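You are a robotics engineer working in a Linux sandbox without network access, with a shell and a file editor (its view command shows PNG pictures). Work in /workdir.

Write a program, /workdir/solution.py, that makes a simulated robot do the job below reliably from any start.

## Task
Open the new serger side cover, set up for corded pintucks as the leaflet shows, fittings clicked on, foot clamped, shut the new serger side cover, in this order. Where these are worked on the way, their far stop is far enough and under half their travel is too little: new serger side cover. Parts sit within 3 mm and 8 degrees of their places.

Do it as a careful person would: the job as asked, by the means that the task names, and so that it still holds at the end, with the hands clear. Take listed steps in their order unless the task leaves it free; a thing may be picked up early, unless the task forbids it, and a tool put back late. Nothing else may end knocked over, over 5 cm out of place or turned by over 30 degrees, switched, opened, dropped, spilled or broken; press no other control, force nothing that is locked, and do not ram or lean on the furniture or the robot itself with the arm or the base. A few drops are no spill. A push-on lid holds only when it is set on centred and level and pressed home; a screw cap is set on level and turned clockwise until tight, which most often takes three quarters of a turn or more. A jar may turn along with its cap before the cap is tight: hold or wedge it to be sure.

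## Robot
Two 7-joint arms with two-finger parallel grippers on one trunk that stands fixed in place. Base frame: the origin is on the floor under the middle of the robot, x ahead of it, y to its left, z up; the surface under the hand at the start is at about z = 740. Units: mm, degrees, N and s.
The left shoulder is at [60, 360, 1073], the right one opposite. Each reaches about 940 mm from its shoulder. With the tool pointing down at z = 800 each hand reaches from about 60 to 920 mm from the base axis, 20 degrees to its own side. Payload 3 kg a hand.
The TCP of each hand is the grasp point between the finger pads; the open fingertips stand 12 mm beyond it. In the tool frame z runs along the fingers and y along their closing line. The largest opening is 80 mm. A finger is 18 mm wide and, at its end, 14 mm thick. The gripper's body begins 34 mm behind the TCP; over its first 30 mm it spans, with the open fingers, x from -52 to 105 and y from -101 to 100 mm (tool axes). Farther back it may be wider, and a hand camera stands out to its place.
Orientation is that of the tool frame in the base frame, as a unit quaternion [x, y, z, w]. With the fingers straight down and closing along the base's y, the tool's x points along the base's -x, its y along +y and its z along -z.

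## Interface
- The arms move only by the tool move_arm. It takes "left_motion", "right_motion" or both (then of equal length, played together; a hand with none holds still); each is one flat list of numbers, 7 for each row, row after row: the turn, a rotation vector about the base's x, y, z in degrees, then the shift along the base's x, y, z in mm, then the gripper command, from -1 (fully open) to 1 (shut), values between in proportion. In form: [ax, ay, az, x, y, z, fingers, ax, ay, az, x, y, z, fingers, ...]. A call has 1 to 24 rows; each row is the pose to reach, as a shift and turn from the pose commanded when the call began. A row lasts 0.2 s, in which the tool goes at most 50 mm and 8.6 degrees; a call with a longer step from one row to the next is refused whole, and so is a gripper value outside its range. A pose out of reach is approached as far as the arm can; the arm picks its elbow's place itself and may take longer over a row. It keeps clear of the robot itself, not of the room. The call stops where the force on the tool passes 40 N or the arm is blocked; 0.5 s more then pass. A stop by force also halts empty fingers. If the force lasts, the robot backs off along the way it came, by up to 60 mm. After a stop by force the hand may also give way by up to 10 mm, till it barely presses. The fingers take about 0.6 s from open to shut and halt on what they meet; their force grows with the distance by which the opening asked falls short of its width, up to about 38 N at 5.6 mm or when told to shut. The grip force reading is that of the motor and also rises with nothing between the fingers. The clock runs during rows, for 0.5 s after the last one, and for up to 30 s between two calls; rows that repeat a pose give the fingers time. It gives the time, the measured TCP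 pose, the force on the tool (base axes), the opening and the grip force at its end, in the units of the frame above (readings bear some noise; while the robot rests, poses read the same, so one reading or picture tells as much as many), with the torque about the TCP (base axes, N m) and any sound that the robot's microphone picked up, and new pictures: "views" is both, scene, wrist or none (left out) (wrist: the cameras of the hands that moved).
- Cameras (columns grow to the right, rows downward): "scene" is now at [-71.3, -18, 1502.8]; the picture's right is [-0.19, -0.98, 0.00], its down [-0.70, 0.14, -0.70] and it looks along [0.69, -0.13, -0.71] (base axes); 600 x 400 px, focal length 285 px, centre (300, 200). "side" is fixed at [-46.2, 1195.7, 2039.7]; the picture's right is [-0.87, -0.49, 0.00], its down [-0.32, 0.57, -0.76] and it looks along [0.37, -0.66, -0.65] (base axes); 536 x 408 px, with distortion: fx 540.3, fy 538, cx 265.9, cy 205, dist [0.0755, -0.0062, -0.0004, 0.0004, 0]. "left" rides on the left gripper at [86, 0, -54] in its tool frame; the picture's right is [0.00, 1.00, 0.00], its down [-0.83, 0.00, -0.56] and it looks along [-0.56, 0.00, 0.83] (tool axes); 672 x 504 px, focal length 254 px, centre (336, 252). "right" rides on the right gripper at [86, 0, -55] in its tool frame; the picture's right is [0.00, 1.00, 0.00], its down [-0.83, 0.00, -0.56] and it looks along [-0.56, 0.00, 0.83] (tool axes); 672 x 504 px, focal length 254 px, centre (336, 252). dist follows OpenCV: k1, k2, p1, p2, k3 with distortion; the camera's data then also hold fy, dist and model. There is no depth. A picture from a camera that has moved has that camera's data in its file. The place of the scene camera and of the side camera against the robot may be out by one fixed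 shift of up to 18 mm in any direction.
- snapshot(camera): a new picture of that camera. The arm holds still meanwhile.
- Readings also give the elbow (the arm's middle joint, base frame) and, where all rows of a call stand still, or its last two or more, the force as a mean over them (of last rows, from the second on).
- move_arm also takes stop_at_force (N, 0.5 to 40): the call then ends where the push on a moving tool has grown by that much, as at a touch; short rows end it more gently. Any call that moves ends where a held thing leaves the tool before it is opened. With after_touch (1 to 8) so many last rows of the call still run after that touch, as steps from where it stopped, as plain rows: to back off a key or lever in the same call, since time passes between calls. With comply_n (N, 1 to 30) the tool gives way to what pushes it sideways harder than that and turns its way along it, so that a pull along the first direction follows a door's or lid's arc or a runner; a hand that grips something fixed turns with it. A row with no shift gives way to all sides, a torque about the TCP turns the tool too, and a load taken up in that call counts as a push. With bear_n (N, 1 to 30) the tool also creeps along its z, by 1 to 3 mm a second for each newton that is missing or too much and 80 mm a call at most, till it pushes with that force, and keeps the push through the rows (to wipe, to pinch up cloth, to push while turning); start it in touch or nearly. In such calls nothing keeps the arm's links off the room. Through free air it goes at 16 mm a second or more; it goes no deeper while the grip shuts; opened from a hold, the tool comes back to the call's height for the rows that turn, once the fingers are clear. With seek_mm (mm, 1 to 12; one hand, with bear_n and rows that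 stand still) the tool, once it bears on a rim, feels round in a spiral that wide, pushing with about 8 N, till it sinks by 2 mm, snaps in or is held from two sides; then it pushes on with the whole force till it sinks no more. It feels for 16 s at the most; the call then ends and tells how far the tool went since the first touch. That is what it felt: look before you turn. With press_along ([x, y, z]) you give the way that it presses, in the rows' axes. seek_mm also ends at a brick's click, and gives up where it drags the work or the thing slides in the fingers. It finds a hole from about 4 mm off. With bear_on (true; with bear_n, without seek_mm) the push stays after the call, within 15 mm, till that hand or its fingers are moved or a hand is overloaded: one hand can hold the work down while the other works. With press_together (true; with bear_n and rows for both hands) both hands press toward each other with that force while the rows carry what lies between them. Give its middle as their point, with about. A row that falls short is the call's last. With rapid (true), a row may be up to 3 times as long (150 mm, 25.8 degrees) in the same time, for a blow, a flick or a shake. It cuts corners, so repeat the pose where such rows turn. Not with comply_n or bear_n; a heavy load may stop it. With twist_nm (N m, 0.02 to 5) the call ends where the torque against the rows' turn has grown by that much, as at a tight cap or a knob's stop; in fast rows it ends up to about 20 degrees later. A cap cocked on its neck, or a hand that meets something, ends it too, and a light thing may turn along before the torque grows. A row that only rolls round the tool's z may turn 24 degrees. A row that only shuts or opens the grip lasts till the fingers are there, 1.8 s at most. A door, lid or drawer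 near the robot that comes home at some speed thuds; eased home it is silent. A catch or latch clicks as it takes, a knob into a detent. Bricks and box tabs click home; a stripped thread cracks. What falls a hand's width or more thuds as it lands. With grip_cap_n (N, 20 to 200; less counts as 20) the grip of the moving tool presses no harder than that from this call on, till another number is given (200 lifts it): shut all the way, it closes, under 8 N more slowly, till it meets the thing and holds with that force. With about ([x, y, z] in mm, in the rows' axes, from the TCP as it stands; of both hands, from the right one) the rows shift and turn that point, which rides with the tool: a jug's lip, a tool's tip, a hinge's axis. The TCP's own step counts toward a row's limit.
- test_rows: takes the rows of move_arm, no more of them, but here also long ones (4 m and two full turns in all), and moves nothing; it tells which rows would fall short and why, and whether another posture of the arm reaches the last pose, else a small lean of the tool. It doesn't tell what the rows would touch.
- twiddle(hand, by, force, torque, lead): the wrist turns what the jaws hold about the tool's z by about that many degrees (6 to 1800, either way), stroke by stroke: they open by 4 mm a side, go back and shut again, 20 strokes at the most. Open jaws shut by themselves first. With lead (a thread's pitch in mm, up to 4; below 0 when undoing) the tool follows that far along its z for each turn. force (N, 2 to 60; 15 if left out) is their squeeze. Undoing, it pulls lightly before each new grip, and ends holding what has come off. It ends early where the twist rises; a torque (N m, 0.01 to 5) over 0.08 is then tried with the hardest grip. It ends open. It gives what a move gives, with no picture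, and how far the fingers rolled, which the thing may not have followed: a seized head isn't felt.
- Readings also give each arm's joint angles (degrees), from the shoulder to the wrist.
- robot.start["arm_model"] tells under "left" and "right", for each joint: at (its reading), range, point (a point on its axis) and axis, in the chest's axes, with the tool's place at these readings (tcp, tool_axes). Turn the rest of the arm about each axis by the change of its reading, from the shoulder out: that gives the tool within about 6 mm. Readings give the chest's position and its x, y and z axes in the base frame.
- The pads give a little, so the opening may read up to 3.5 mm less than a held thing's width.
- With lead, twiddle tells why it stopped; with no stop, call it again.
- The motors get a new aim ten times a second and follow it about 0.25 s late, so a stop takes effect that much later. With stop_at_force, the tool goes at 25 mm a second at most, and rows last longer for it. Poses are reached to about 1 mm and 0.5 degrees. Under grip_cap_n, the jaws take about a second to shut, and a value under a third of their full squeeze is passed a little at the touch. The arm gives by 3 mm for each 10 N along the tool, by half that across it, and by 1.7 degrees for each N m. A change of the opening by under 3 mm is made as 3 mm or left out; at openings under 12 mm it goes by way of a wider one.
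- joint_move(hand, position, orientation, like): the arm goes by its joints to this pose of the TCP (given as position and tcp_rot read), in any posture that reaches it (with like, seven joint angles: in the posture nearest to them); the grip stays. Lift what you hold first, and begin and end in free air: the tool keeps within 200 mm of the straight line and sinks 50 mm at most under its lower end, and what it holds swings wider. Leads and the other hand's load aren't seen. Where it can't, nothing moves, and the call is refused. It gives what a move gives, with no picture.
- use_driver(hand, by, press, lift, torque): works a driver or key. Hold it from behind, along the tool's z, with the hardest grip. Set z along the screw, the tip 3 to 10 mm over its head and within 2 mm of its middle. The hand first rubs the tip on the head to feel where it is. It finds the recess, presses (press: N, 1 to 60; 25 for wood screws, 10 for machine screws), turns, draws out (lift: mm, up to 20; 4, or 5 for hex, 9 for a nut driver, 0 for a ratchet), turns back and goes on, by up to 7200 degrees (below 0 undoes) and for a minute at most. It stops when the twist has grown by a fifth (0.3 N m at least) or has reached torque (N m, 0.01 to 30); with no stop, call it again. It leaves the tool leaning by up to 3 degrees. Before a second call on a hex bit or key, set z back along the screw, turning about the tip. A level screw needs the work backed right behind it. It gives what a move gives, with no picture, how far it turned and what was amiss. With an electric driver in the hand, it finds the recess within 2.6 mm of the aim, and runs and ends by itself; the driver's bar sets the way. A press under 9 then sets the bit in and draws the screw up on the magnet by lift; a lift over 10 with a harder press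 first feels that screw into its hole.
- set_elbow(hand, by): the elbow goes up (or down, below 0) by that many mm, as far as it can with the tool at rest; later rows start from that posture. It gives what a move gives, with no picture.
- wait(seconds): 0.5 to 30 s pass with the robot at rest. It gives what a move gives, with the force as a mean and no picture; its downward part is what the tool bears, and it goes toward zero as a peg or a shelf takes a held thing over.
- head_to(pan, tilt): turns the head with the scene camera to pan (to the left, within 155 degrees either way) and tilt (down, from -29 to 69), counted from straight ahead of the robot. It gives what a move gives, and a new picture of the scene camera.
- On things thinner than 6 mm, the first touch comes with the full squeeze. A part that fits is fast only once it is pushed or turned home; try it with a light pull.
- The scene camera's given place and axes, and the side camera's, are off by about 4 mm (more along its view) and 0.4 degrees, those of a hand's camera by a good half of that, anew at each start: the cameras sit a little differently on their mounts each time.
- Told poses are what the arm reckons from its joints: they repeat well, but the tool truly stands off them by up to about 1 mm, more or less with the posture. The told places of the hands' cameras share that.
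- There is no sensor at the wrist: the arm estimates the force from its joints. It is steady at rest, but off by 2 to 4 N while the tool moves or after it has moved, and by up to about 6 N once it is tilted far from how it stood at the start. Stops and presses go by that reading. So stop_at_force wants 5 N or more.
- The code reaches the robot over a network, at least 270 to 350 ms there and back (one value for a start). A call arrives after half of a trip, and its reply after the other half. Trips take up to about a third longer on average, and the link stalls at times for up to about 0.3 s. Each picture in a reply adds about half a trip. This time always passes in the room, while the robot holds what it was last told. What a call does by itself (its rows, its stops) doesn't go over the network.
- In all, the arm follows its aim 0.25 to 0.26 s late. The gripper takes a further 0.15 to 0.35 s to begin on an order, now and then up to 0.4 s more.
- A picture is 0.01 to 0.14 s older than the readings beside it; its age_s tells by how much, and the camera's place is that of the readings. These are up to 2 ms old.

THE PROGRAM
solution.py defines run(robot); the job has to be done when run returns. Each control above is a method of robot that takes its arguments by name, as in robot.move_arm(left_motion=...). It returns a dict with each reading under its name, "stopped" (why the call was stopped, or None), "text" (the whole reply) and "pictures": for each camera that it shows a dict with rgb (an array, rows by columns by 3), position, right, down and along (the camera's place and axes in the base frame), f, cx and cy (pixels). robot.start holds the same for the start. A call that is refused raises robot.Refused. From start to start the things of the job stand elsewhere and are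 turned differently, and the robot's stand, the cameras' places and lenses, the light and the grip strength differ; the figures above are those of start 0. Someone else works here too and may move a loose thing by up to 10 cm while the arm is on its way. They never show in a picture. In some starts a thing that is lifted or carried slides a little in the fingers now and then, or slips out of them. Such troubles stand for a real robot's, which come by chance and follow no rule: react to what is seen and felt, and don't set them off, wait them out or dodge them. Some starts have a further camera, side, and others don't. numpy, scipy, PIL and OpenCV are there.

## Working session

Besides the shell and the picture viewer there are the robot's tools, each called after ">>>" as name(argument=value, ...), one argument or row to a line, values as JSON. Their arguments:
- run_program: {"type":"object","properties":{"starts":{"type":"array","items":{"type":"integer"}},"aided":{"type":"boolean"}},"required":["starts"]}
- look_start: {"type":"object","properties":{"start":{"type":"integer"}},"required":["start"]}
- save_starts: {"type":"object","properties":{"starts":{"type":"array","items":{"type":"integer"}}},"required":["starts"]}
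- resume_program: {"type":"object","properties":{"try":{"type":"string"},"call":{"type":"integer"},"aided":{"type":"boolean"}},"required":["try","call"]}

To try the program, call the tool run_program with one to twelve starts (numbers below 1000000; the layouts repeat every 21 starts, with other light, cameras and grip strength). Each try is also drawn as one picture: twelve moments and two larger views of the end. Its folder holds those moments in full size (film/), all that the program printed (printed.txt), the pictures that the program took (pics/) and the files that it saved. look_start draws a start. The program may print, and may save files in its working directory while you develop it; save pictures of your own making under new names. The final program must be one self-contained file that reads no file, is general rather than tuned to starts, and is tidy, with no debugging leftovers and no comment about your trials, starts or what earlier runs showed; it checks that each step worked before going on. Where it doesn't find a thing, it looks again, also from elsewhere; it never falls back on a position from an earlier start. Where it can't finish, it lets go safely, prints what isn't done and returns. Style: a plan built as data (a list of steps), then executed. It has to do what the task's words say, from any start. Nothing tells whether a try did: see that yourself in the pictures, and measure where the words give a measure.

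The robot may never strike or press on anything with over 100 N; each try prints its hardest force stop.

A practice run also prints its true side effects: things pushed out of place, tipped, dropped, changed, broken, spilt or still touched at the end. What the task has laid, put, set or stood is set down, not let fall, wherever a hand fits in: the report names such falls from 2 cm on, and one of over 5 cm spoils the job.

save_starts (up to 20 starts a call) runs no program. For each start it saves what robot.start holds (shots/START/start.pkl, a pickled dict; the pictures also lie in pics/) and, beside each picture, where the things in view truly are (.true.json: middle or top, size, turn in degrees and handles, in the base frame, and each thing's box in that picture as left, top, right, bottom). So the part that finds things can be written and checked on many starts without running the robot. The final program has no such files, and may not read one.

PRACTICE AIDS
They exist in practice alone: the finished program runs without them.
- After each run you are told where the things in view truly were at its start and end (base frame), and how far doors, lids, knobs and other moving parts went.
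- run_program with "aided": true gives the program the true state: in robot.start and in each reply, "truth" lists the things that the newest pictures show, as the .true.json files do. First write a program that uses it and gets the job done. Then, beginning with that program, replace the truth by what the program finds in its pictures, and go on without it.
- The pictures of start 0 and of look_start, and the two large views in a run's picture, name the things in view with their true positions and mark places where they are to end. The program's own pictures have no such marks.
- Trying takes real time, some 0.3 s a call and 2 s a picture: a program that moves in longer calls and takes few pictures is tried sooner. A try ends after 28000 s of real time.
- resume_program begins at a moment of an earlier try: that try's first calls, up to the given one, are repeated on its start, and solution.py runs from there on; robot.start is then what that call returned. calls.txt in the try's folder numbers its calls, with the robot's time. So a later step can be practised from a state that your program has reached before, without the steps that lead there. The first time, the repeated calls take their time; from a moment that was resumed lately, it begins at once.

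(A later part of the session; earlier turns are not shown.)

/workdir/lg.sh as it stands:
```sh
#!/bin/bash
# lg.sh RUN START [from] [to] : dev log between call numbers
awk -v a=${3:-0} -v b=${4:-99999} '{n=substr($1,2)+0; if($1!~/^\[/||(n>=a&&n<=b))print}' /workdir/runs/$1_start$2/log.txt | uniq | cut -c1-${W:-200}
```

```bash
cd /workdir && ./lg.sh 032 1 97 183 | grep -v "find .*True.*lean 0.0 [01]\|az .* gap 80" | cut -c1-170
```

```text
[102 t220]   call move_arm right [-80.1, -71.3, 869.5] F [3.4, -0.2, 0.7] gap 30.6 [] stopped in row 9 (right hand): the force on the tool changed by as much as was asked
[102 t220]   touch short 2.5 [-80.1, -71.3, 869.5]
[105 t225]   grip (0,) 18.0
[109 t233]   grip (30,) 29.9
[111 t237]   grip (80.0,) 79.9
[116 t249]   ROUTE END right [30.0, 4.0, 11.0, 138.0, -2.0, 38.0, 22.0] planned [35.0, 4.0, 6.0, 138.0, -1.0, 38.0, 21.0]
[117 t250]   look right [-115.3, -70.2, 925.3] az 20 tilt -0 gap 79.9
[117 t250]   measure slide_foot foot False [-29.5, -70.4, 855.0] yaw -90.0 lean 0.0 by [0.0, 0.0, 0.0] [0.62]
[117 t250] ##### done: slide the foot under the presser bar
[118 t252]   grip (0,) 0.0
[124 t267]   call move_arm left [-28.0, 46.9, 916.6] F [-0.1, -2.5, 1.3] gap 0.0 ['heard: click']  
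[126 t270]   grip (0,) 0.0
[127 t272] ##### done: clamp the foot with the lever
[128 t274]   grip (80.0,) 79.6
[131 t280]   look left [-7.5, 268.2, 814.7] az 0 tilt -0 gap 79.6
[131 t280]   measure inspect guide True [-40.3, 280.1, 740.0] yaw -99.9 lean 0.0 by [-0.1, 0.4, 0.0] [0.96]
[132 t282]   grip (14,) 14.4
[137 t292]   look left [-41.1, 276.6, 786.2] az 10 tilt 28 gap 14.4
[137 t292]   measure seat_guide guide True [-38.1, 279.8, 740.0] yaw -101.1 lean 0.0 by [2.2, 0.4, 0.0] [0.76]
[140 t298]   call move_arm left [-39.3, 275.5, 760.6] F [0.3, 0.2, -0.2] gap 14.4 [] stopped in row 9 (left hand): the force on the tool changed by as much as was asked; 
[140 t298]   touch short 3.4 [-39.3, 275.5, 760.6]
[142 t301]   grip (0,) 9.7
[143 t302]   look left [-39.1, 276.4, 761.6] az 10 tilt 28 gap 9.7
[143 t302]   in hand ([1.7, 0.9, -3.6], [-0.3, -9.0, 0.3])
[145 t307]   call joint_move left [78.3, 264.4, 886.5] F [-1.2, 0.5, -1.8] gap 0.0 [] stopped (left hand): the held thing left the tool; the commanded pose is now the mea
[145 t307] ##### trouble: click the guide into its pocket: the left hand was stopped: stopped (left hand): the held thing left the tool; the commanded pose is now the mea
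[146 t309]   grip (80.0,) 79.2
[150 t317]   look left [8.0, 273.8, 1219.9] az -10 tilt 8 gap 79.2
[153 t322]   look left [-121.7, 65.7, 1200.0] az 15 tilt 22 gap 79.2
[155 t326]   ROUTE END left [18.0, 17.0, -11.0, 73.0, 13.0, 109.0, 29.0] planned [22.0, 17.0, -16.0, 73.0, 14.0, 109.0, 28.0]
[156 t327]   look left [151.5, 115.1, 1220.1] az 20 tilt -20 gap 79.2
[159 t333]   look left [223.8, 312.1, 1199.8] az -60 tilt 10 gap 79.2
[161 t336]   look left [232.0, 159.8, 1199.5] az -105 tilt -8 gap 79.2
[165 t343]   look right [-260.0, -458.7, 1219.9] az 5 tilt 8 gap 79.9
[167 t346]   look right [-218.0, -198.0, 1199.8] az -5 tilt 22 gap 79.9
[170 t352]   look right [-20.0, -472.3, 1220.5] az -30 tilt -20 gap 79.9
[172 t355]   look right [-241.4, -785.0, 1199.8] az -20 tilt 10 gap 79.9
[175 t360]   look right [-139.9, -684.1, 1200.1] az 60 tilt 10 gap 79.9
[177 t363]   look right [-23.8, -599.1, 1199.8] az 105 tilt -8 gap 79.9
[177 t363]   find guide True [284.1, 145.9, 756.0] yaw -152.1 lean 0.0 3.8s
[179 t372]   plan left [316.9, 133.8, 831.0] az 0 tilt 0 None 0.0s [1.0, -38.0, -3.0, 128.0, -2.0, 90.0, -2.0]
[179 t372]   plan left [297.6, 140.9, 837.5] az 0 tilt 15 None 0.0s [1.0, -38.0, -3.0, 128.0, -2.0, 90.0, -2.0]
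[179 t372]   plan left [298.8, 114.1, 831.0] az -45 tilt 0 None 0.0s [1.0, -38.0, -3.0, 128.0, -2.0, 90.0, -2.0]
[179 t372]   plan left [290.1, 132.8, 837.5] az -45 tilt 15 None 0.0s [1.0, -38.0, -3.0, 128.0, -2.0, 90.0, -2.0]
[179 t372]   plan left [272.0, 113.0, 831.0] az -90 tilt 0 None 0.0s [1.0, -38.0, -3.0, 128.0, -2.0, 90.0, -2.0]
[179 t372]   plan left [279.1, 132.3, 837.5] az -90 tilt 15 None 0.0s [1.0, -38.0, -3.0, 128.0, -2.0, 90.0, -2.0]
[179 t372]   plan left [316.9, 133.8, 876.0] az 0 tilt 0 None 0.0s [1.0, -38.0, -3.0, 128.0, -2.0, 90.0, -2.0]
[183 t378]   look left [286.4, 145.2, 880.8] az 0 tilt 15 gap 79.2
[183 t378]   measure inspect guide False [284.1, 145.9, 756.0] yaw -152.1 lean 0.0 by [0.0, 0.0, 0.0] [0.12]
[183 t378]   find guide False [284.1, 145.9, 756.0] yaw -152.1 lean 0.0 2.1s
[183 t378] ##### trouble: click the guide into its pocket: the guide isn't to be seen
```

```bash
cd /workdir && ls && wc -l src/*.py && cat mk.sh
```

```text
__pycache__
ba.py
built.py
cal0_left.npy
cal0_right.npy
dev.py
devtail.py
e1.py
e2.py
e3.py
e4.py
ed.py
exp
geo.py
lay.py
lg.sh
mk.sh
mont.py
ortho.py
pics
runinfo.sh
runs
shots
solution.py
src
start0
t2.py
t_bar.py
t_bench.py
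t_cache.py
t_cal.py
t_choose.py
t_close.py
t_col.py
t_dbg.py
t_dbg2.py
t_fin.py
t_fit.py
t_fixed.py
t_ik.py
t_lay.py
t_mach.py
t_place.py
t_run.py
t_shape.py
t_stand.py
t_var.py
v
xlib.py
  134 src/a_math.py
  138 src/b_body.py
   97 src/c_scene.py
  256 src/d_hand.py
   88 src/e_eye.py
  164 src/f_fit.py
   62 src/f_mount.py
  102 src/g_parts.py
  192 src/h_bench.py
  149 src/i_stance.py
  227 src/j_work.py
  326 src/k_job.py
 1935 total
#!/bin/bash
cd /workdir; if [ "$1" = final ]; then cat src/*.py > solution.py; else cat src/*.py devtail.py > solution.py; fi; python -m py_compile solution.py && python -m pyflakes solution.py 2>/dev/null | head; wc -l solution.py
```

```bash
cd /workdir && cat src/a_math.py src/b_body.py src/c_scene.py
```

```text
"""Sets a serger up for corded pintucks with two arms.

Lengths are in mm, angles in degrees, forces in N. Places on the serger are given in its own
frame (u to its back, v to its left, z up from the floor), whose origin is on the side cover's hinge.
"""
import collections
import contextlib
import copy
import functools
import itertools
import math

import cv2
import numpy as np
from scipy import ndimage
from scipy.optimize import least_squares
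from scipy.spatial import cKDTree
from scipy.spatial.transform import Rotation

X, Y, Z = np.eye(3)
TABLE = 740.0


class Trouble(Exception):
    """A step did not do what it should."""


# ---------------------------------------------------------------- geometry

def vec(*values):
    return np.array(values, float)


def unit(v):
    v = np.asarray(v, float)
    return v / np.linalg.norm(v, axis=-1, keepdims=True)


def turn(axis, degrees):
    """The rotation matrix about a unit axis."""
    a = math.radians(degrees)
    k = np.array([[0, -axis[2], axis[1]], [axis[2], 0, -axis[0]], [-axis[1], axis[0], 0]])
    return np.eye(3) + math.sin(a) * k + (1 - math.cos(a)) * k @ k


def rotation_vector(matrix):
    """Axis times angle, in degrees."""
    return np.degrees(cv2.Rodrigues(np.ascontiguousarray(matrix))[0].ravel())


def from_vector(degrees):
    return cv2.Rodrigues(np.radians(np.asarray(degrees, float)))[0]


def heading(v):
    return math.degrees(math.atan2(v[1], v[0]))


def wrapped(degrees):
    return (degrees + 180.0) % 360.0 - 180.0


def corners(low, high):
    return np.array(list(itertools.product(*zip(low, high))), float)


def rings(*profile, count=28):
    """The corners of a round piece, from (radius, height) pairs."""
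    around = np.arange(count) * 2 * math.pi / count
    return np.array([(r * math.cos(a), r * math.sin(a), z) for r, z in profile for a in around])


def grid(low, high, spacing):
    x, y = np.meshgrid(*[np.arange(a, b + spacing / 2, spacing) for a, b in zip(low[:2], high[:2])], indexing="ij")
    return np.stack([x, y, 0 * x], -1)


class Pose:
    """A place and an orientation; also the frame that they span."""

    def __init__(self, p, R=np.eye(3)):
        self.p, self.R = np.array(p, float), np.array(R, float)

    def __matmul__(self, other):
        return Pose(self.at(other.p), self.R @ other.R)

    def at(self, points):
        return np.asarray(points, float) @ self.R.T + self.p

    def local(self, points):
        return (np.asarray(points, float) - self.p) @ self.R

    def inverse(self):
        return Pose(-self.p @ self.R, self.R.T)

    def shifted(self, by):
        return Pose(self.p + by, self.R)

    def backed(self, by):
        return self.shifted(-by * self.R[:, 2])

    @property
    def yaw(self):
        return heading(self.R[:, 0])


def level(x, y, z, yaw=0.0):
    return Pose((x, y, z), turn(Z, yaw))


def pointing(azimuth, tilt):
    """Tool axes with a level closing line, the fingers tilted from straight down toward the azimuth.

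    The camera is under the fingers when the tilt is positive, and over them when it is negative.
    """
    return turn(Z, azimuth) @ turn(Y, 180.0 - tilt)


def placed(R, point, tip):
    """The tool pose that brings a spot of the tool to a point."""
    return Pose(point - R @ vec(*tip), R)


def between(a, b, step=45.0, swing=8.0):
    """Poses along the straight way from a to b, without a."""
    w = rotation_vector(b.R @ a.R.T)
    n = max(1, math.ceil(np.linalg.norm(b.p - a.p) / step), math.ceil(np.linalg.norm(w) / swing))
    return [Pose(a.p + (b.p - a.p) * k / n, from_vector(w * k / n) @ a.R) for k in range(1, n + 1)]


def sweep(way, step=20.0, swing=6.0):
    """The same along a way from pose to pose, with its start."""
    return [way[0], *(pose for a, b in zip(way, way[1:]) for pose in between(a, b, step, swing))]


# ---------------------------------------------------------------- the robot's body

def ball_box(low, high, radius, spacing):
    """Balls (x, y, z, radius) that line a box from inside."""
    axes = [np.linspace(a + radius, b - radius, math.ceil((b - a - 2 * radius) / spacing) + 1)
            for a, b in zip(low, high)]
    grid = np.stack(np.meshgrid(*axes, indexing="ij"), -1).reshape(-1, 3)
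    outer = ((grid == grid.min(0)) | (grid == grid.max(0))).any(1)
    return np.c_[grid[outer], np.full(outer.sum(), radius)]


def ball_line(a, b, radius, count):
    centres = np.linspace(a, b, count, axis=-2)
    return np.concatenate([centres, np.broadcast_to(radius, centres.shape[:-1])[..., None]], -1)


PALM = np.vstack([
    ball_box((-20, -102, -102), (20, 101, -34), 9, 13),
    ball_line((0, 0, -70), (0, 0, -100), (24, 30, 33), 3),
    ball_box((-53, -17, -82), (-28, 17, -43), 5, 9),
    ball_line((28, 0, -95), (84, 0, -70), 7, 7),
    ball_box((74, -14, -83), (111, 14, -47), 8, 11),
    ball_line((0, 0, -148), (0, 0, -240), 46, 5),
    [(34 * math.cos(a), 34 * math.sin(a), -118, 11) for a in np.arange(16) * math.pi / 8],
    ball_line((0, 45, -128), (0, 70, -128), 24, 2),
    ball_line((0, -45, -114), (0, -92, -114), 10, 4)])
FINGER = np.vstack([
    ball_box((-9, 0, -6), (9, 14, 12), 2.5, 6.5),
    ball_line((-5, 14, -10), (-5, 21, -28), 5.5, 3),
    ball_line((5, 14, -10), (5, 21, -28), 5.5, 3)])
PAD_MIDDLE, PAD_TIP = (0, 0, 3), (9, 0, 12)
HAND_CAMERA = Pose((86, 0, -54), np.array([[0, 1, 0], [-0.827, 0, -0.5622], [-0.5622, 0, 0.827]]).T)


def hand_balls(gap):
    finger = FINGER + (0, gap / 2, 0, 0)
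    return np.vstack([PALM, finger, finger * (1, -1, 1, 1)])


def carried(balls, pose):
    return np.c_[pose.at(balls[:, :3]), balls[:, 3]]


def swept(balls, shifts):
    """Sets of balls at each of the shifts; the shifts are counted by the last axis but two."""
    return balls[..., None, :, :] + np.pad(shifts, [(0, 0)] * (np.ndim(shifts) - 1) + [(0, 1)])[..., None, :]


def shifts_along(way):
    """Shifts at short steps from none through those of the way."""
    return np.vstack([np.linspace(a, b, int(np.linalg.norm(b - a) / 15) + 2) for a, b in zip([0 * Z, *way], way)])


class Chain:
    """Kinematics of one arm. Postures are rows of seven joint angles, and come in stacks."""

    STRAIN = vec(0.3, 0.2, 1.5, 0.0, 0.2, 0.0, 0.05)
    SEEDS = np.random.default_rng(0).uniform((-40, 0, -70, 80, -160, 0, -205), (100, 60, 70, 150, 160, 90, 115), (120, 7))

    def __init__(self, model, chest):
        self.zero = np.array(model["at"], float)
        self.low, self.high = np.array(model["range"], float).T
        self.points = chest.at(model["point"])
        self.axes = unit(np.array(model["axis"], float) @ chest.R.T)
        self.crosses = np.cross(np.eye(3), self.axes[:, None])
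        axes = Rotation.from_matrix(np.array(model["tool_axes"], float).T).as_matrix()
        self.tool = chest @ Pose(model["tcp"], axes)
        self.handed = -np.sign(model["point"][0][1])

    def forward(self, postures):
        """The tool's places and axes, and a point on each joint's axis with that axis."""
        angles = np.radians(postures - self.zero)[..., None, None]
        turns = np.eye(3) + np.sin(angles) * self.crosses + (1 - np.cos(angles)) * (self.crosses @ self.crosses)
        R, t = np.eye(3), np.zeros(3)
        points, axes = np.empty((2, *np.shape(postures), 3))
        for i in range(7):
            points[..., i, :], axes[..., i, :] = R @ self.points[i] + t, R @ self.axes[i]
            R = R @ turns[..., i, :, :]
            t = points[..., i, :] - R @ self.points[i]
        return R @ self.tool.p + t, R @ self.tool.R, points, axes

    def poses(self, postures):
        return [Pose(p, R) for p, R in zip(*self.forward(postures)[:2])]

    def solve(self, pose, postures, rounds=8):
        """The postures nearest to the given ones that reach a pose, and which of them do."""
        low, high = np.minimum(self.low + 3, postures), np.maximum(self.high - 3, postures)
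        for _ in range(rounds):
            p, R, points, axes = self.forward(postures)
            twist = Rotation.from_matrix(pose.R @ R.swapaxes(1, 2)).as_rotvec()
            error = np.c_[(pose.p - p) / 400, twist][..., None]
            there = np.abs(error).max((1, 2)) < 0.002
            if there.all():
                break
            slopes = np.concatenate([np.cross(axes, p[:, None] - points) / 400, axes], -1)
            for _ in range(2):
                step = np.degrees(slopes @ np.linalg.solve(slopes.swapaxes(1, 2) @ slopes + 4e-4 * np.eye(6), error))[..., 0]
                slopes[((postures <= low) & (step < 0)) | ((postures >= high) & (step > 0))] = 0
            postures = np.clip(postures + step / np.maximum(np.abs(step).max(1, keepdims=True) / 25, 1), low, high)
        return postures, there

    def follow(self, poses, postures):
        """The rows of postures in which the arm goes through the poses, from those postures that it can."""
        rows = np.reshape(postures, (-1, 1, 7))
        for pose in poses:
            if len(rows):
                postures, there = self.solve(pose, rows[:, -1])
                smooth = np.abs(postures - rows[:, -1]).max(1) < 20
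                rows = np.concatenate([rows, postures[:, None]], 1)[there & smooth]
        return rows[:, 1:]

    def reaching(self, pose):
        """Postures of all kinds that reach a pose."""
        postures, there = self.solve(pose, self.SEEDS, 22)
        return postures[there & (np.abs(postures[:, 2]) < 110)]

    def strain(self, postures):
        """How unnatural postures are; it rises steeply near the joints' limits."""
        shares = (2 * postures - self.low - self.high) / (self.high - self.low)
        return (self.STRAIN * shares ** 2 + 0.7 * shares ** 16).sum(-1)

    def spare(self, pose):
        """How much farther the arm could stretch."""
        to_shoulder = self.points[0] - pose.backed(207).p
        along = to_shoulder @ pose.R[:, 2]
        return 712 - math.hypot(along, math.sqrt(to_shoulder @ to_shoulder - along ** 2) - 88)

    def balls(self, postures):
        """Balls that hold the elbow, the forearm and the wrist. The forearm is cranked inward."""
        _, _, points, axes = self.forward(postures)
        elbow, wrist, inward = points[..., 3, :], points[..., 5, :], axes[..., 5, :] * self.handed
        back = axes[..., 4, :] * np.sign(np.sum(axes[..., 4, :] * (elbow - wrist), -1, keepdims=True))
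        lines = [(wrist, wrist + 78 * inward, 54, 3),
                 (wrist + 80 * inward + 50 * back, wrist + 50 * inward + 190 * back, 48, 4),
                 (wrist + 230 * back, wrist + 330 * back, 62, 3),
                 (elbow - 50 * axes[..., 3, :], elbow + 50 * axes[..., 3, :], 66, 2)]
        return np.concatenate([ball_line(*line) for line in lines], -2)

# ---------------------------------------------------------------- things in the way

def joined(a, b):
    """The signed distance to a corner, from the signed distances to its two faces."""
    return np.hypot(np.maximum(a, 0), np.maximum(b, 0)) + np.minimum(np.maximum(a, b), 0)


class Solid:
    """Something that fills part of the box of the given half sizes round its frame's origin."""

    def __init__(self, frame, half):
        self.frame, self.half = frame, vec(*half)
        reach = np.abs(frame.R) @ self.half
        self.low, self.high = frame.p - reach, frame.p + reach

    def moved(self, pose):
        other = copy.copy(self)
        Solid.__init__(other, pose @ self.frame, self.half)
        return other

    def corners(self):
        return self.frame.at(corners(-self.half, self.half))


class Block(Solid):
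    """A box between two corners, its edges along y rounded."""

    def __init__(self, low, high, rounding=0.0):
        super().__init__(Pose((vec(*low) + high) / 2), (vec(*high) - low) / 2)
        self.rounding = rounding

    def distance(self, points):
        d = np.abs(self.frame.local(points)) - self.half
        return joined(joined(d[..., 0] + self.rounding, d[..., 2] + self.rounding) - self.rounding, d[..., 1])

    def balls(self):
        return carried(ball_box(-self.half, self.half, min(*self.half, 4), 10), self.frame)


class Post(Solid):
    """A cylinder or cone on its foot."""

    def __init__(self, foot, height, radius, top_radius=None):
        self.radii = radius, top_radius or radius
        super().__init__(Pose(vec(*foot) + height / 2 * Z), (max(self.radii), max(self.radii), height / 2))

    def radius(self, z):
        return np.interp(z, (-self.half[2], self.half[2]), self.radii)

    def distance(self, points):
        x, y, z = np.moveaxis(self.frame.local(points), -1, 0)
        return joined(np.hypot(x, y) - self.radius(z), np.abs(z) - self.half[2])

    def balls(self):
        size = min(*self.half, 3)
        heights = np.linspace(size - self.half[2], self.half[2] - size, math.ceil((self.half[2] - size) / 6) + 1)
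        points = rings(*[(self.radius(z) - size, z) for z in heights], count=1 if self.half[0] <= size else 14)
        return np.c_[self.frame.at(points), np.full(len(points), size)]


class Relief:
    """Things of no known shape, given as heights over a grid on the table."""

    def __init__(self, cells, heights):
        self.spacing = cells[1, 0, 0] - cells[0, 0, 0]
        self.low, self.high = cells[0, 0] + TABLE * Z, cells[-1, -1] + max(heights.max(), TABLE) * Z
        levels = np.arange(TABLE, self.high[2] + 80, self.spacing)
        self.field = ndimage.distance_transform_edt(levels > heights[..., None], self.spacing) - self.spacing / 2

    def distance(self, points):
        return ndimage.map_coordinates(self.field, (points - self.low).T / self.spacing, order=1, mode="nearest")


class Balls:
    """A body made of balls."""

    def __init__(self, balls):
        self.balls = balls
        self.low, self.high = (balls[:, :3] - balls[:, 3:]).min(0), (balls[:, :3] + balls[:, 3:]).max(0)

    def distance(self, points):
        return (np.linalg.norm(points[:, None] - self.balls[:, :3], axis=-1) - self.balls[:, 3]).min(1)


def clearance(solids, balls, enough=40.0):
    """The least distance from balls (one set, or a stack of sets) to the solids."""
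    balls = np.asarray(balls)
    flat = balls.reshape(-1, 4)
    least = np.full(len(flat), enough)
    low, high = flat[:, :3] - flat[:, 3:] - enough, flat[:, :3] + flat[:, 3:] + enough
    lowest, highest = low.min(0), high.max(0)
    for solid in solids:
        if (solid.low < highest).all() and (solid.high > lowest).all():
            near = np.flatnonzero(((low < solid.high) & (high > solid.low)).all(1))
            least[near] = np.minimum(least[near], solid.distance(flat[near, :3]) - flat[near, 3])
    return least.reshape(balls.shape[:-1]).min(-1)
```

```bash
cd /workdir && cat src/d_hand.py
```

```text
# ---------------------------------------------------------------- moving

OPEN, FREE = 80.0, 16.0
NO_LOAD = np.empty((0, 4))
HOMES = {"left": (400, 380, 1250), "right": (400, -450, 1250)}
HEAD = Block((-250, -130, 0), (20, 100, 1650))
DETOURS = [vec(pan, lean, 0, fold, 0, 0, 0) for lean, fold in ((-25, 10), (-30, -10), (-45, 5), (-15, 20))
           for pan in (0, -20, 20)]
Step = collections.namedtuple("Step", "pose posture free")


def wanted_room(at_end, shifts):
    """The clearance to keep on a way, at shifts from one of its ends."""
    return np.minimum(22.0, at_end - 2 + 0.12 * np.linalg.norm(shifts, axis=-1))


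class Hand:
    """One arm with its gripper and its camera."""

    def __init__(self, rig, side):
        start = rig.robot.start
        self.rig, self.side = rig, side
        chest = Pose(start["chest position"], np.array(start["chest axes"], float).T)
        self.chain = Chain(start["arm_model"][side], chest)
        self.middle = 55.0 * self.chain.handed
        self.opening, self.load = OPEN, NO_LOAD
        self.correction = Pose((0, 0, 0))
        self.read(start)
        self.aim = self.pose
        self.home = Pose(HOMES[side], pointing(0, 0))
        self.rest = min(self.chain.reaching(self.home), key=self.chain.strain)

    def read(self, reply):
        def reading(name):
            return np.array(reply[f"{self.side}_{name}"], float)
        self.pose = Pose(reading("position"), Rotation.from_quat(reading("tcp_rot")).as_matrix())
        self.joints, self.force = reading("joint angles"), reading("contact_force")
        self.gap = float(reading("finger_gap"))

    def balls(self):
        """The hand and what it holds, in the tool's frame."""
        return np.vstack([hand_balls(max(self.gap, self.opening)), self.load])

    def bulk(self):
        """The whole arm as something for the other one to keep away from."""
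        hand = np.vstack([ball_line((0, -70, -55), (0, 70, -55), 62, 3), [(0, 0, -15, 55), (80, 0, -65, 48)],
                          ball_line((0, 0, -130), (0, 0, -230), 75, 3)])
        return Balls(np.vstack([carried(hand, self.pose), self.chain.balls(self.joints) + (0, 0, 0, 20)]))

    def hand_room(self, solids, poses):
        own = self.balls()
        return clearance(solids, [carried(own, pose) for pose in poses])

    def links_room(self, solids, postures):
        return clearance([*solids, HEAD], self.chain.balls(postures)) - 4

    def postures_for(self, solids, way, postures=None):
        """Postures in which the arm can begin a way, the best first: (merit, clearance on the way, posture)."""
        rows = self.chain.follow(sweep(way), self.chain.reaching(way[0]) if postures is None else postures)
        if not len(rows):
            return []
        rooms = self.links_room(solids, rows).min(1)
        merits = np.minimum(rooms, 12) / 16 + np.minimum(rooms, 30) / 150 - self.chain.strain(rows).max(1)
        return [(merits[k], rooms[k], rows[k, 0]) for k in np.argsort(-merits) if rooms[k] > 1]

    def arm_room(self, solids, way):
        """The clearance of the arm along a way, in its best posture."""
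        return next((room for _, room, _ in self.postures_for(solids, way)), -1.0)

    def play(self, poses, **options):
        """Goes through the poses, a row each. False if the arm was stopped on the way."""
        command = float(np.clip(1 - self.opening / 40, -1, 1))
        views = options.pop("views", None)
        for first in range(0, len(poses), 24):
            part = poses[first:first + 24]
            rows = [float(x) for pose in part
                    for x in (*rotation_vector(pose.R @ self.aim.R.T), *(pose.p - self.aim.p), command)]
            if views and first + 24 >= len(poses):
                options["views"] = views
            self.rig.call("move_arm", **{f"{self.side}_motion": rows}, **options)
            if self.rig.halt:
                return False
            self.aim = part[-1]
        return True

    def go(self, *way, step=25.0, pause=True, **options):
        """Goes straight from pose to pose, pausing for a row at each or only at the last."""
        legs = [between(a, b, step) + [b] * (pause or b is way[-1]) for a, b in zip((self.aim, *way), way)]
        return self.play(sum(legs, []), **options)

    def must_go(self, *way, **options):
        if not self.go(*way, **options):
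            raise Trouble(f"the {self.side} hand was stopped: {self.rig.halt}")

    def go_exactly(self, goal, **options):
        """Goes to a pose in free air, and then takes out what it has missed by."""
        self.must_go(goal, **options)
        self.aim = self.pose
        if np.linalg.norm(self.pose.p - goal.p) > 0.3:
            self.must_go(goal)
            self.aim = self.pose

    def touch(self, goal, step=4.0, force=6.0):
        """Goes toward the goal till it meets something. Returns how far short of the goal that is."""
        short = np.inf
        for _ in range(3):
            stopped = not self.go(goal, step=step, stop_at_force=force)
            before, short = short, np.linalg.norm(goal.p - self.pose.p)
            if not stopped or short < 5 or before - short < 1:
                break
        return short

    def press(self, limit=36.0):
        """Pushes down a little at a time, till something snaps home. False if nothing does."""
        start, heard = self.aim, len(self.rig.sounds)
        for _ in range(10):
            if not self.go(self.aim.shifted(-2.5 * Z), step=1.3) or self.force[2] > limit or self.rig.heard(heard):
                break
        self.go(Pose(self.pose.p, start.R))
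        return self.rig.heard(heard)

    def grip(self, opening):
        self.opening = opening
        self.play([self.aim] * 2)

    def look(self):
        self.play([self.aim], views="wrist")
        return View(self, self.rig.reply["pictures"][self.side])

    def steps_along(self, solids, poses, posture, least):
        """Steps through a row of poses, as far as the arm gets with at least these clearances."""
        steps = []
        for pose, room, need in zip(poses, self.hand_room(solids, poses), np.broadcast_to(least, len(poses))):
            rows = self.chain.follow([pose], posture)
            if room < need or not len(rows) or len(steps) > 2 and self.links_room(solids, rows[0, 0]) < 1:
                break
            posture = rows[0, 0]
            steps.append(Step(pose, posture, room > FREE))
        return steps

    def exits(self, solids, pose, posture):
        """Rows of steps from a pose up into free air, straight or first aside; the roomiest first."""
        own = carried(self.balls(), pose)
        here = clearance(solids, own)

        def merit(aside):
            shifts = shifts_along([aside, aside + 180 * Z])
            lack = (wanted_room(here, shifts) - clearance(solids, swept(own, shifts))).max()
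            return -max(lack, 0) - 0.02 * np.linalg.norm(aside)
        for aside in sorted([0 * Z, *rings((30, 10), (70, 20), (130, 30), count=8)], key=merit, reverse=True)[:8]:
            turning = pose.shifted(aside)
            poses = sweep([pose, turning, turning.shifted(max(1330 - turning.p[2], 0) * Z)])
            least = np.minimum(wanted_room(here, np.array([other.p for other in poses]) - pose.p), 5)
            steps = self.steps_along(solids, poses, posture, least)
            if any(step.free for step in steps):
                yield steps

    def swing(self, solids, start, end):
        """The steps by which the joints go evenly from one posture to another, if that is well clear of everything."""
        postures = np.linspace(start, end, int(np.abs(end - start).max() / 2) + 2)
        links, poses = self.links_room(solids, postures), self.chain.poses(postures)
        if links.min() < min(FREE, links[0] - 1, links[-1] - 1) or any(
                some and self.hand_room(solids, some).min() < FREE for some in (poses[1:-1:5], poses[1:-1])):
            return []
        return [Step(pose, posture, True) for pose, posture in zip(poses[1:], postures[1:])]

    def across(self, solids, out, back):
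        """The lowest route that leaves by one exit and comes in by another, or None."""
        def last_under(steps, height):
            free = [k for k, step in enumerate(steps) if step.free]
            return max([k for k in free if steps[k].pose.p[2] < height] or free[:1])
        for a, b in sorted({(last_under(out, height), last_under(back, height)) for height in range(860, 1400, 50)}):
            middle = self.swing(solids, out[a].posture, back[b].posture)
            if middle:
                return out[:a + 1] + middle[:-1] + back[b::-1]
        return None

    def homeward(self, solids, exits):
        """A route by one of the exits to the posture of rest, or None."""
        ways = [steps[:k + 1] for steps in exits for k in [k for k, step in enumerate(steps) if step.free][::-3][::-1]]
        for detour, way in itertools.product([np.zeros(7), *DETOURS], ways):
            stop = np.clip(way[-1].posture + detour, self.chain.low + 8, self.chain.high - 8)
            first = self.swing(solids, way[-1].posture, stop)
            second = first and self.swing(solids, stop, self.rest)
            if second:
                return way + first + second
        return None

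    def plan(self, solids, goal, then=()):
        """The steps of a route to the goal, in a posture in which the poses after it can be reached; or None."""
        ends = self.hand_room(solids, [self.aim, goal])
        choices = self.postures_for(solids, [goal, *then]) if ends[1] > 2 else []
        if not choices:
            return None
        poses = sweep([self.aim, goal])
        places = np.array([pose.p for pose in poses])
        wanted = np.minimum(wanted_room(ends[0], places - self.aim.p), wanted_room(ends[1], places - goal.p))
        straight = self.steps_along(solids, poses, self.joints, wanted - 1)
        onward = len(straight) == len(poses) and self.postures_for(solids, [goal, *then], straight[-1].posture)
        if onward and onward[0][0] > choices[0][0] - 0.15:
            return straight
        tried, outs = [], list(itertools.islice(self.exits(solids, self.aim, self.joints), 3))
        way_home = functools.cache(lambda: self.homeward(solids, outs))
        for _, _, posture in choices:
            if len(tried) < 3 and all(np.abs(posture - other).max() > 30 for other in tried):
                tried.append(posture)
                backs = list(itertools.islice(self.exits(solids, goal, posture), 3))
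                route = next(filter(None, (self.across(solids, *pair) for pair in zip(outs, backs))), None)
                way_in = not route and way_home() and self.homeward(solids, backs)
                if route or way_in:
                    return route or way_home() + way_in[::-1]
        return straight if onward else None

    def take_route(self, solids, route):
        """Goes by its joints where it is in free air, so that the elbow is under control; elsewhere by slow rows."""
        for free, stretch in itertools.groupby(route[1:], key=lambda step: step.free):
            steps = list(stretch)
            if not free:
                self.must_go(*(step.pose for step in steps), step=12, pause=False)
            while free and steps:
                near = np.cumprod([np.abs(step.posture - self.joints).max() < 60 for step in steps]).sum()
                k = next((k for k in range(near - 1, 0, -2) if self.swing(solids, self.joints, steps[k].posture)), 0)
                self.rig.call("joint_move", hand=self.side, position=steps[k].pose.p.tolist(), like=steps[k].posture.tolist(),
                              orientation=Rotation.from_matrix(steps[k].pose.R).as_quat().tolist())
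                if self.rig.halt:
                    raise Trouble(f"the {self.side} hand was stopped: {self.rig.halt}")
                self.aim, steps = steps[k].pose, steps[k + 1:]
        self.aim = self.pose


class Rig:
    """The robot: it keeps both hands' readings, and what was last heard, up to date."""

    def __init__(self, robot):
        self.robot, self.reply, self.sounds, self.halt = robot, robot.start, [], None
        self.left, self.right = Hand(self, "left"), Hand(self, "right")

    def call(self, control, **arguments):
        try:
            self.reply = getattr(self.robot, control)(**arguments)
        except self.robot.Refused as refusal:
            raise Trouble(f"{control} was refused: {refusal}") from None
        lines = self.reply["text"].splitlines()
        self.sounds += [line for line in lines if line.startswith("heard")]
        self.halt = self.reply["stopped"] or next((line for line in lines if "out of reach" in line), None)
        for hand in (self.left, self.right):
            if f"{hand.side}_position" in self.reply:
                hand.read(self.reply)
            if self.halt:
                hand.aim = hand.pose
        return self.reply

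    def heard(self, since):
        """Whether something has clicked or snapped since that many sounds were heard."""
        return any("click" in sound or "snap" in sound for sound in self.sounds[since:])
```

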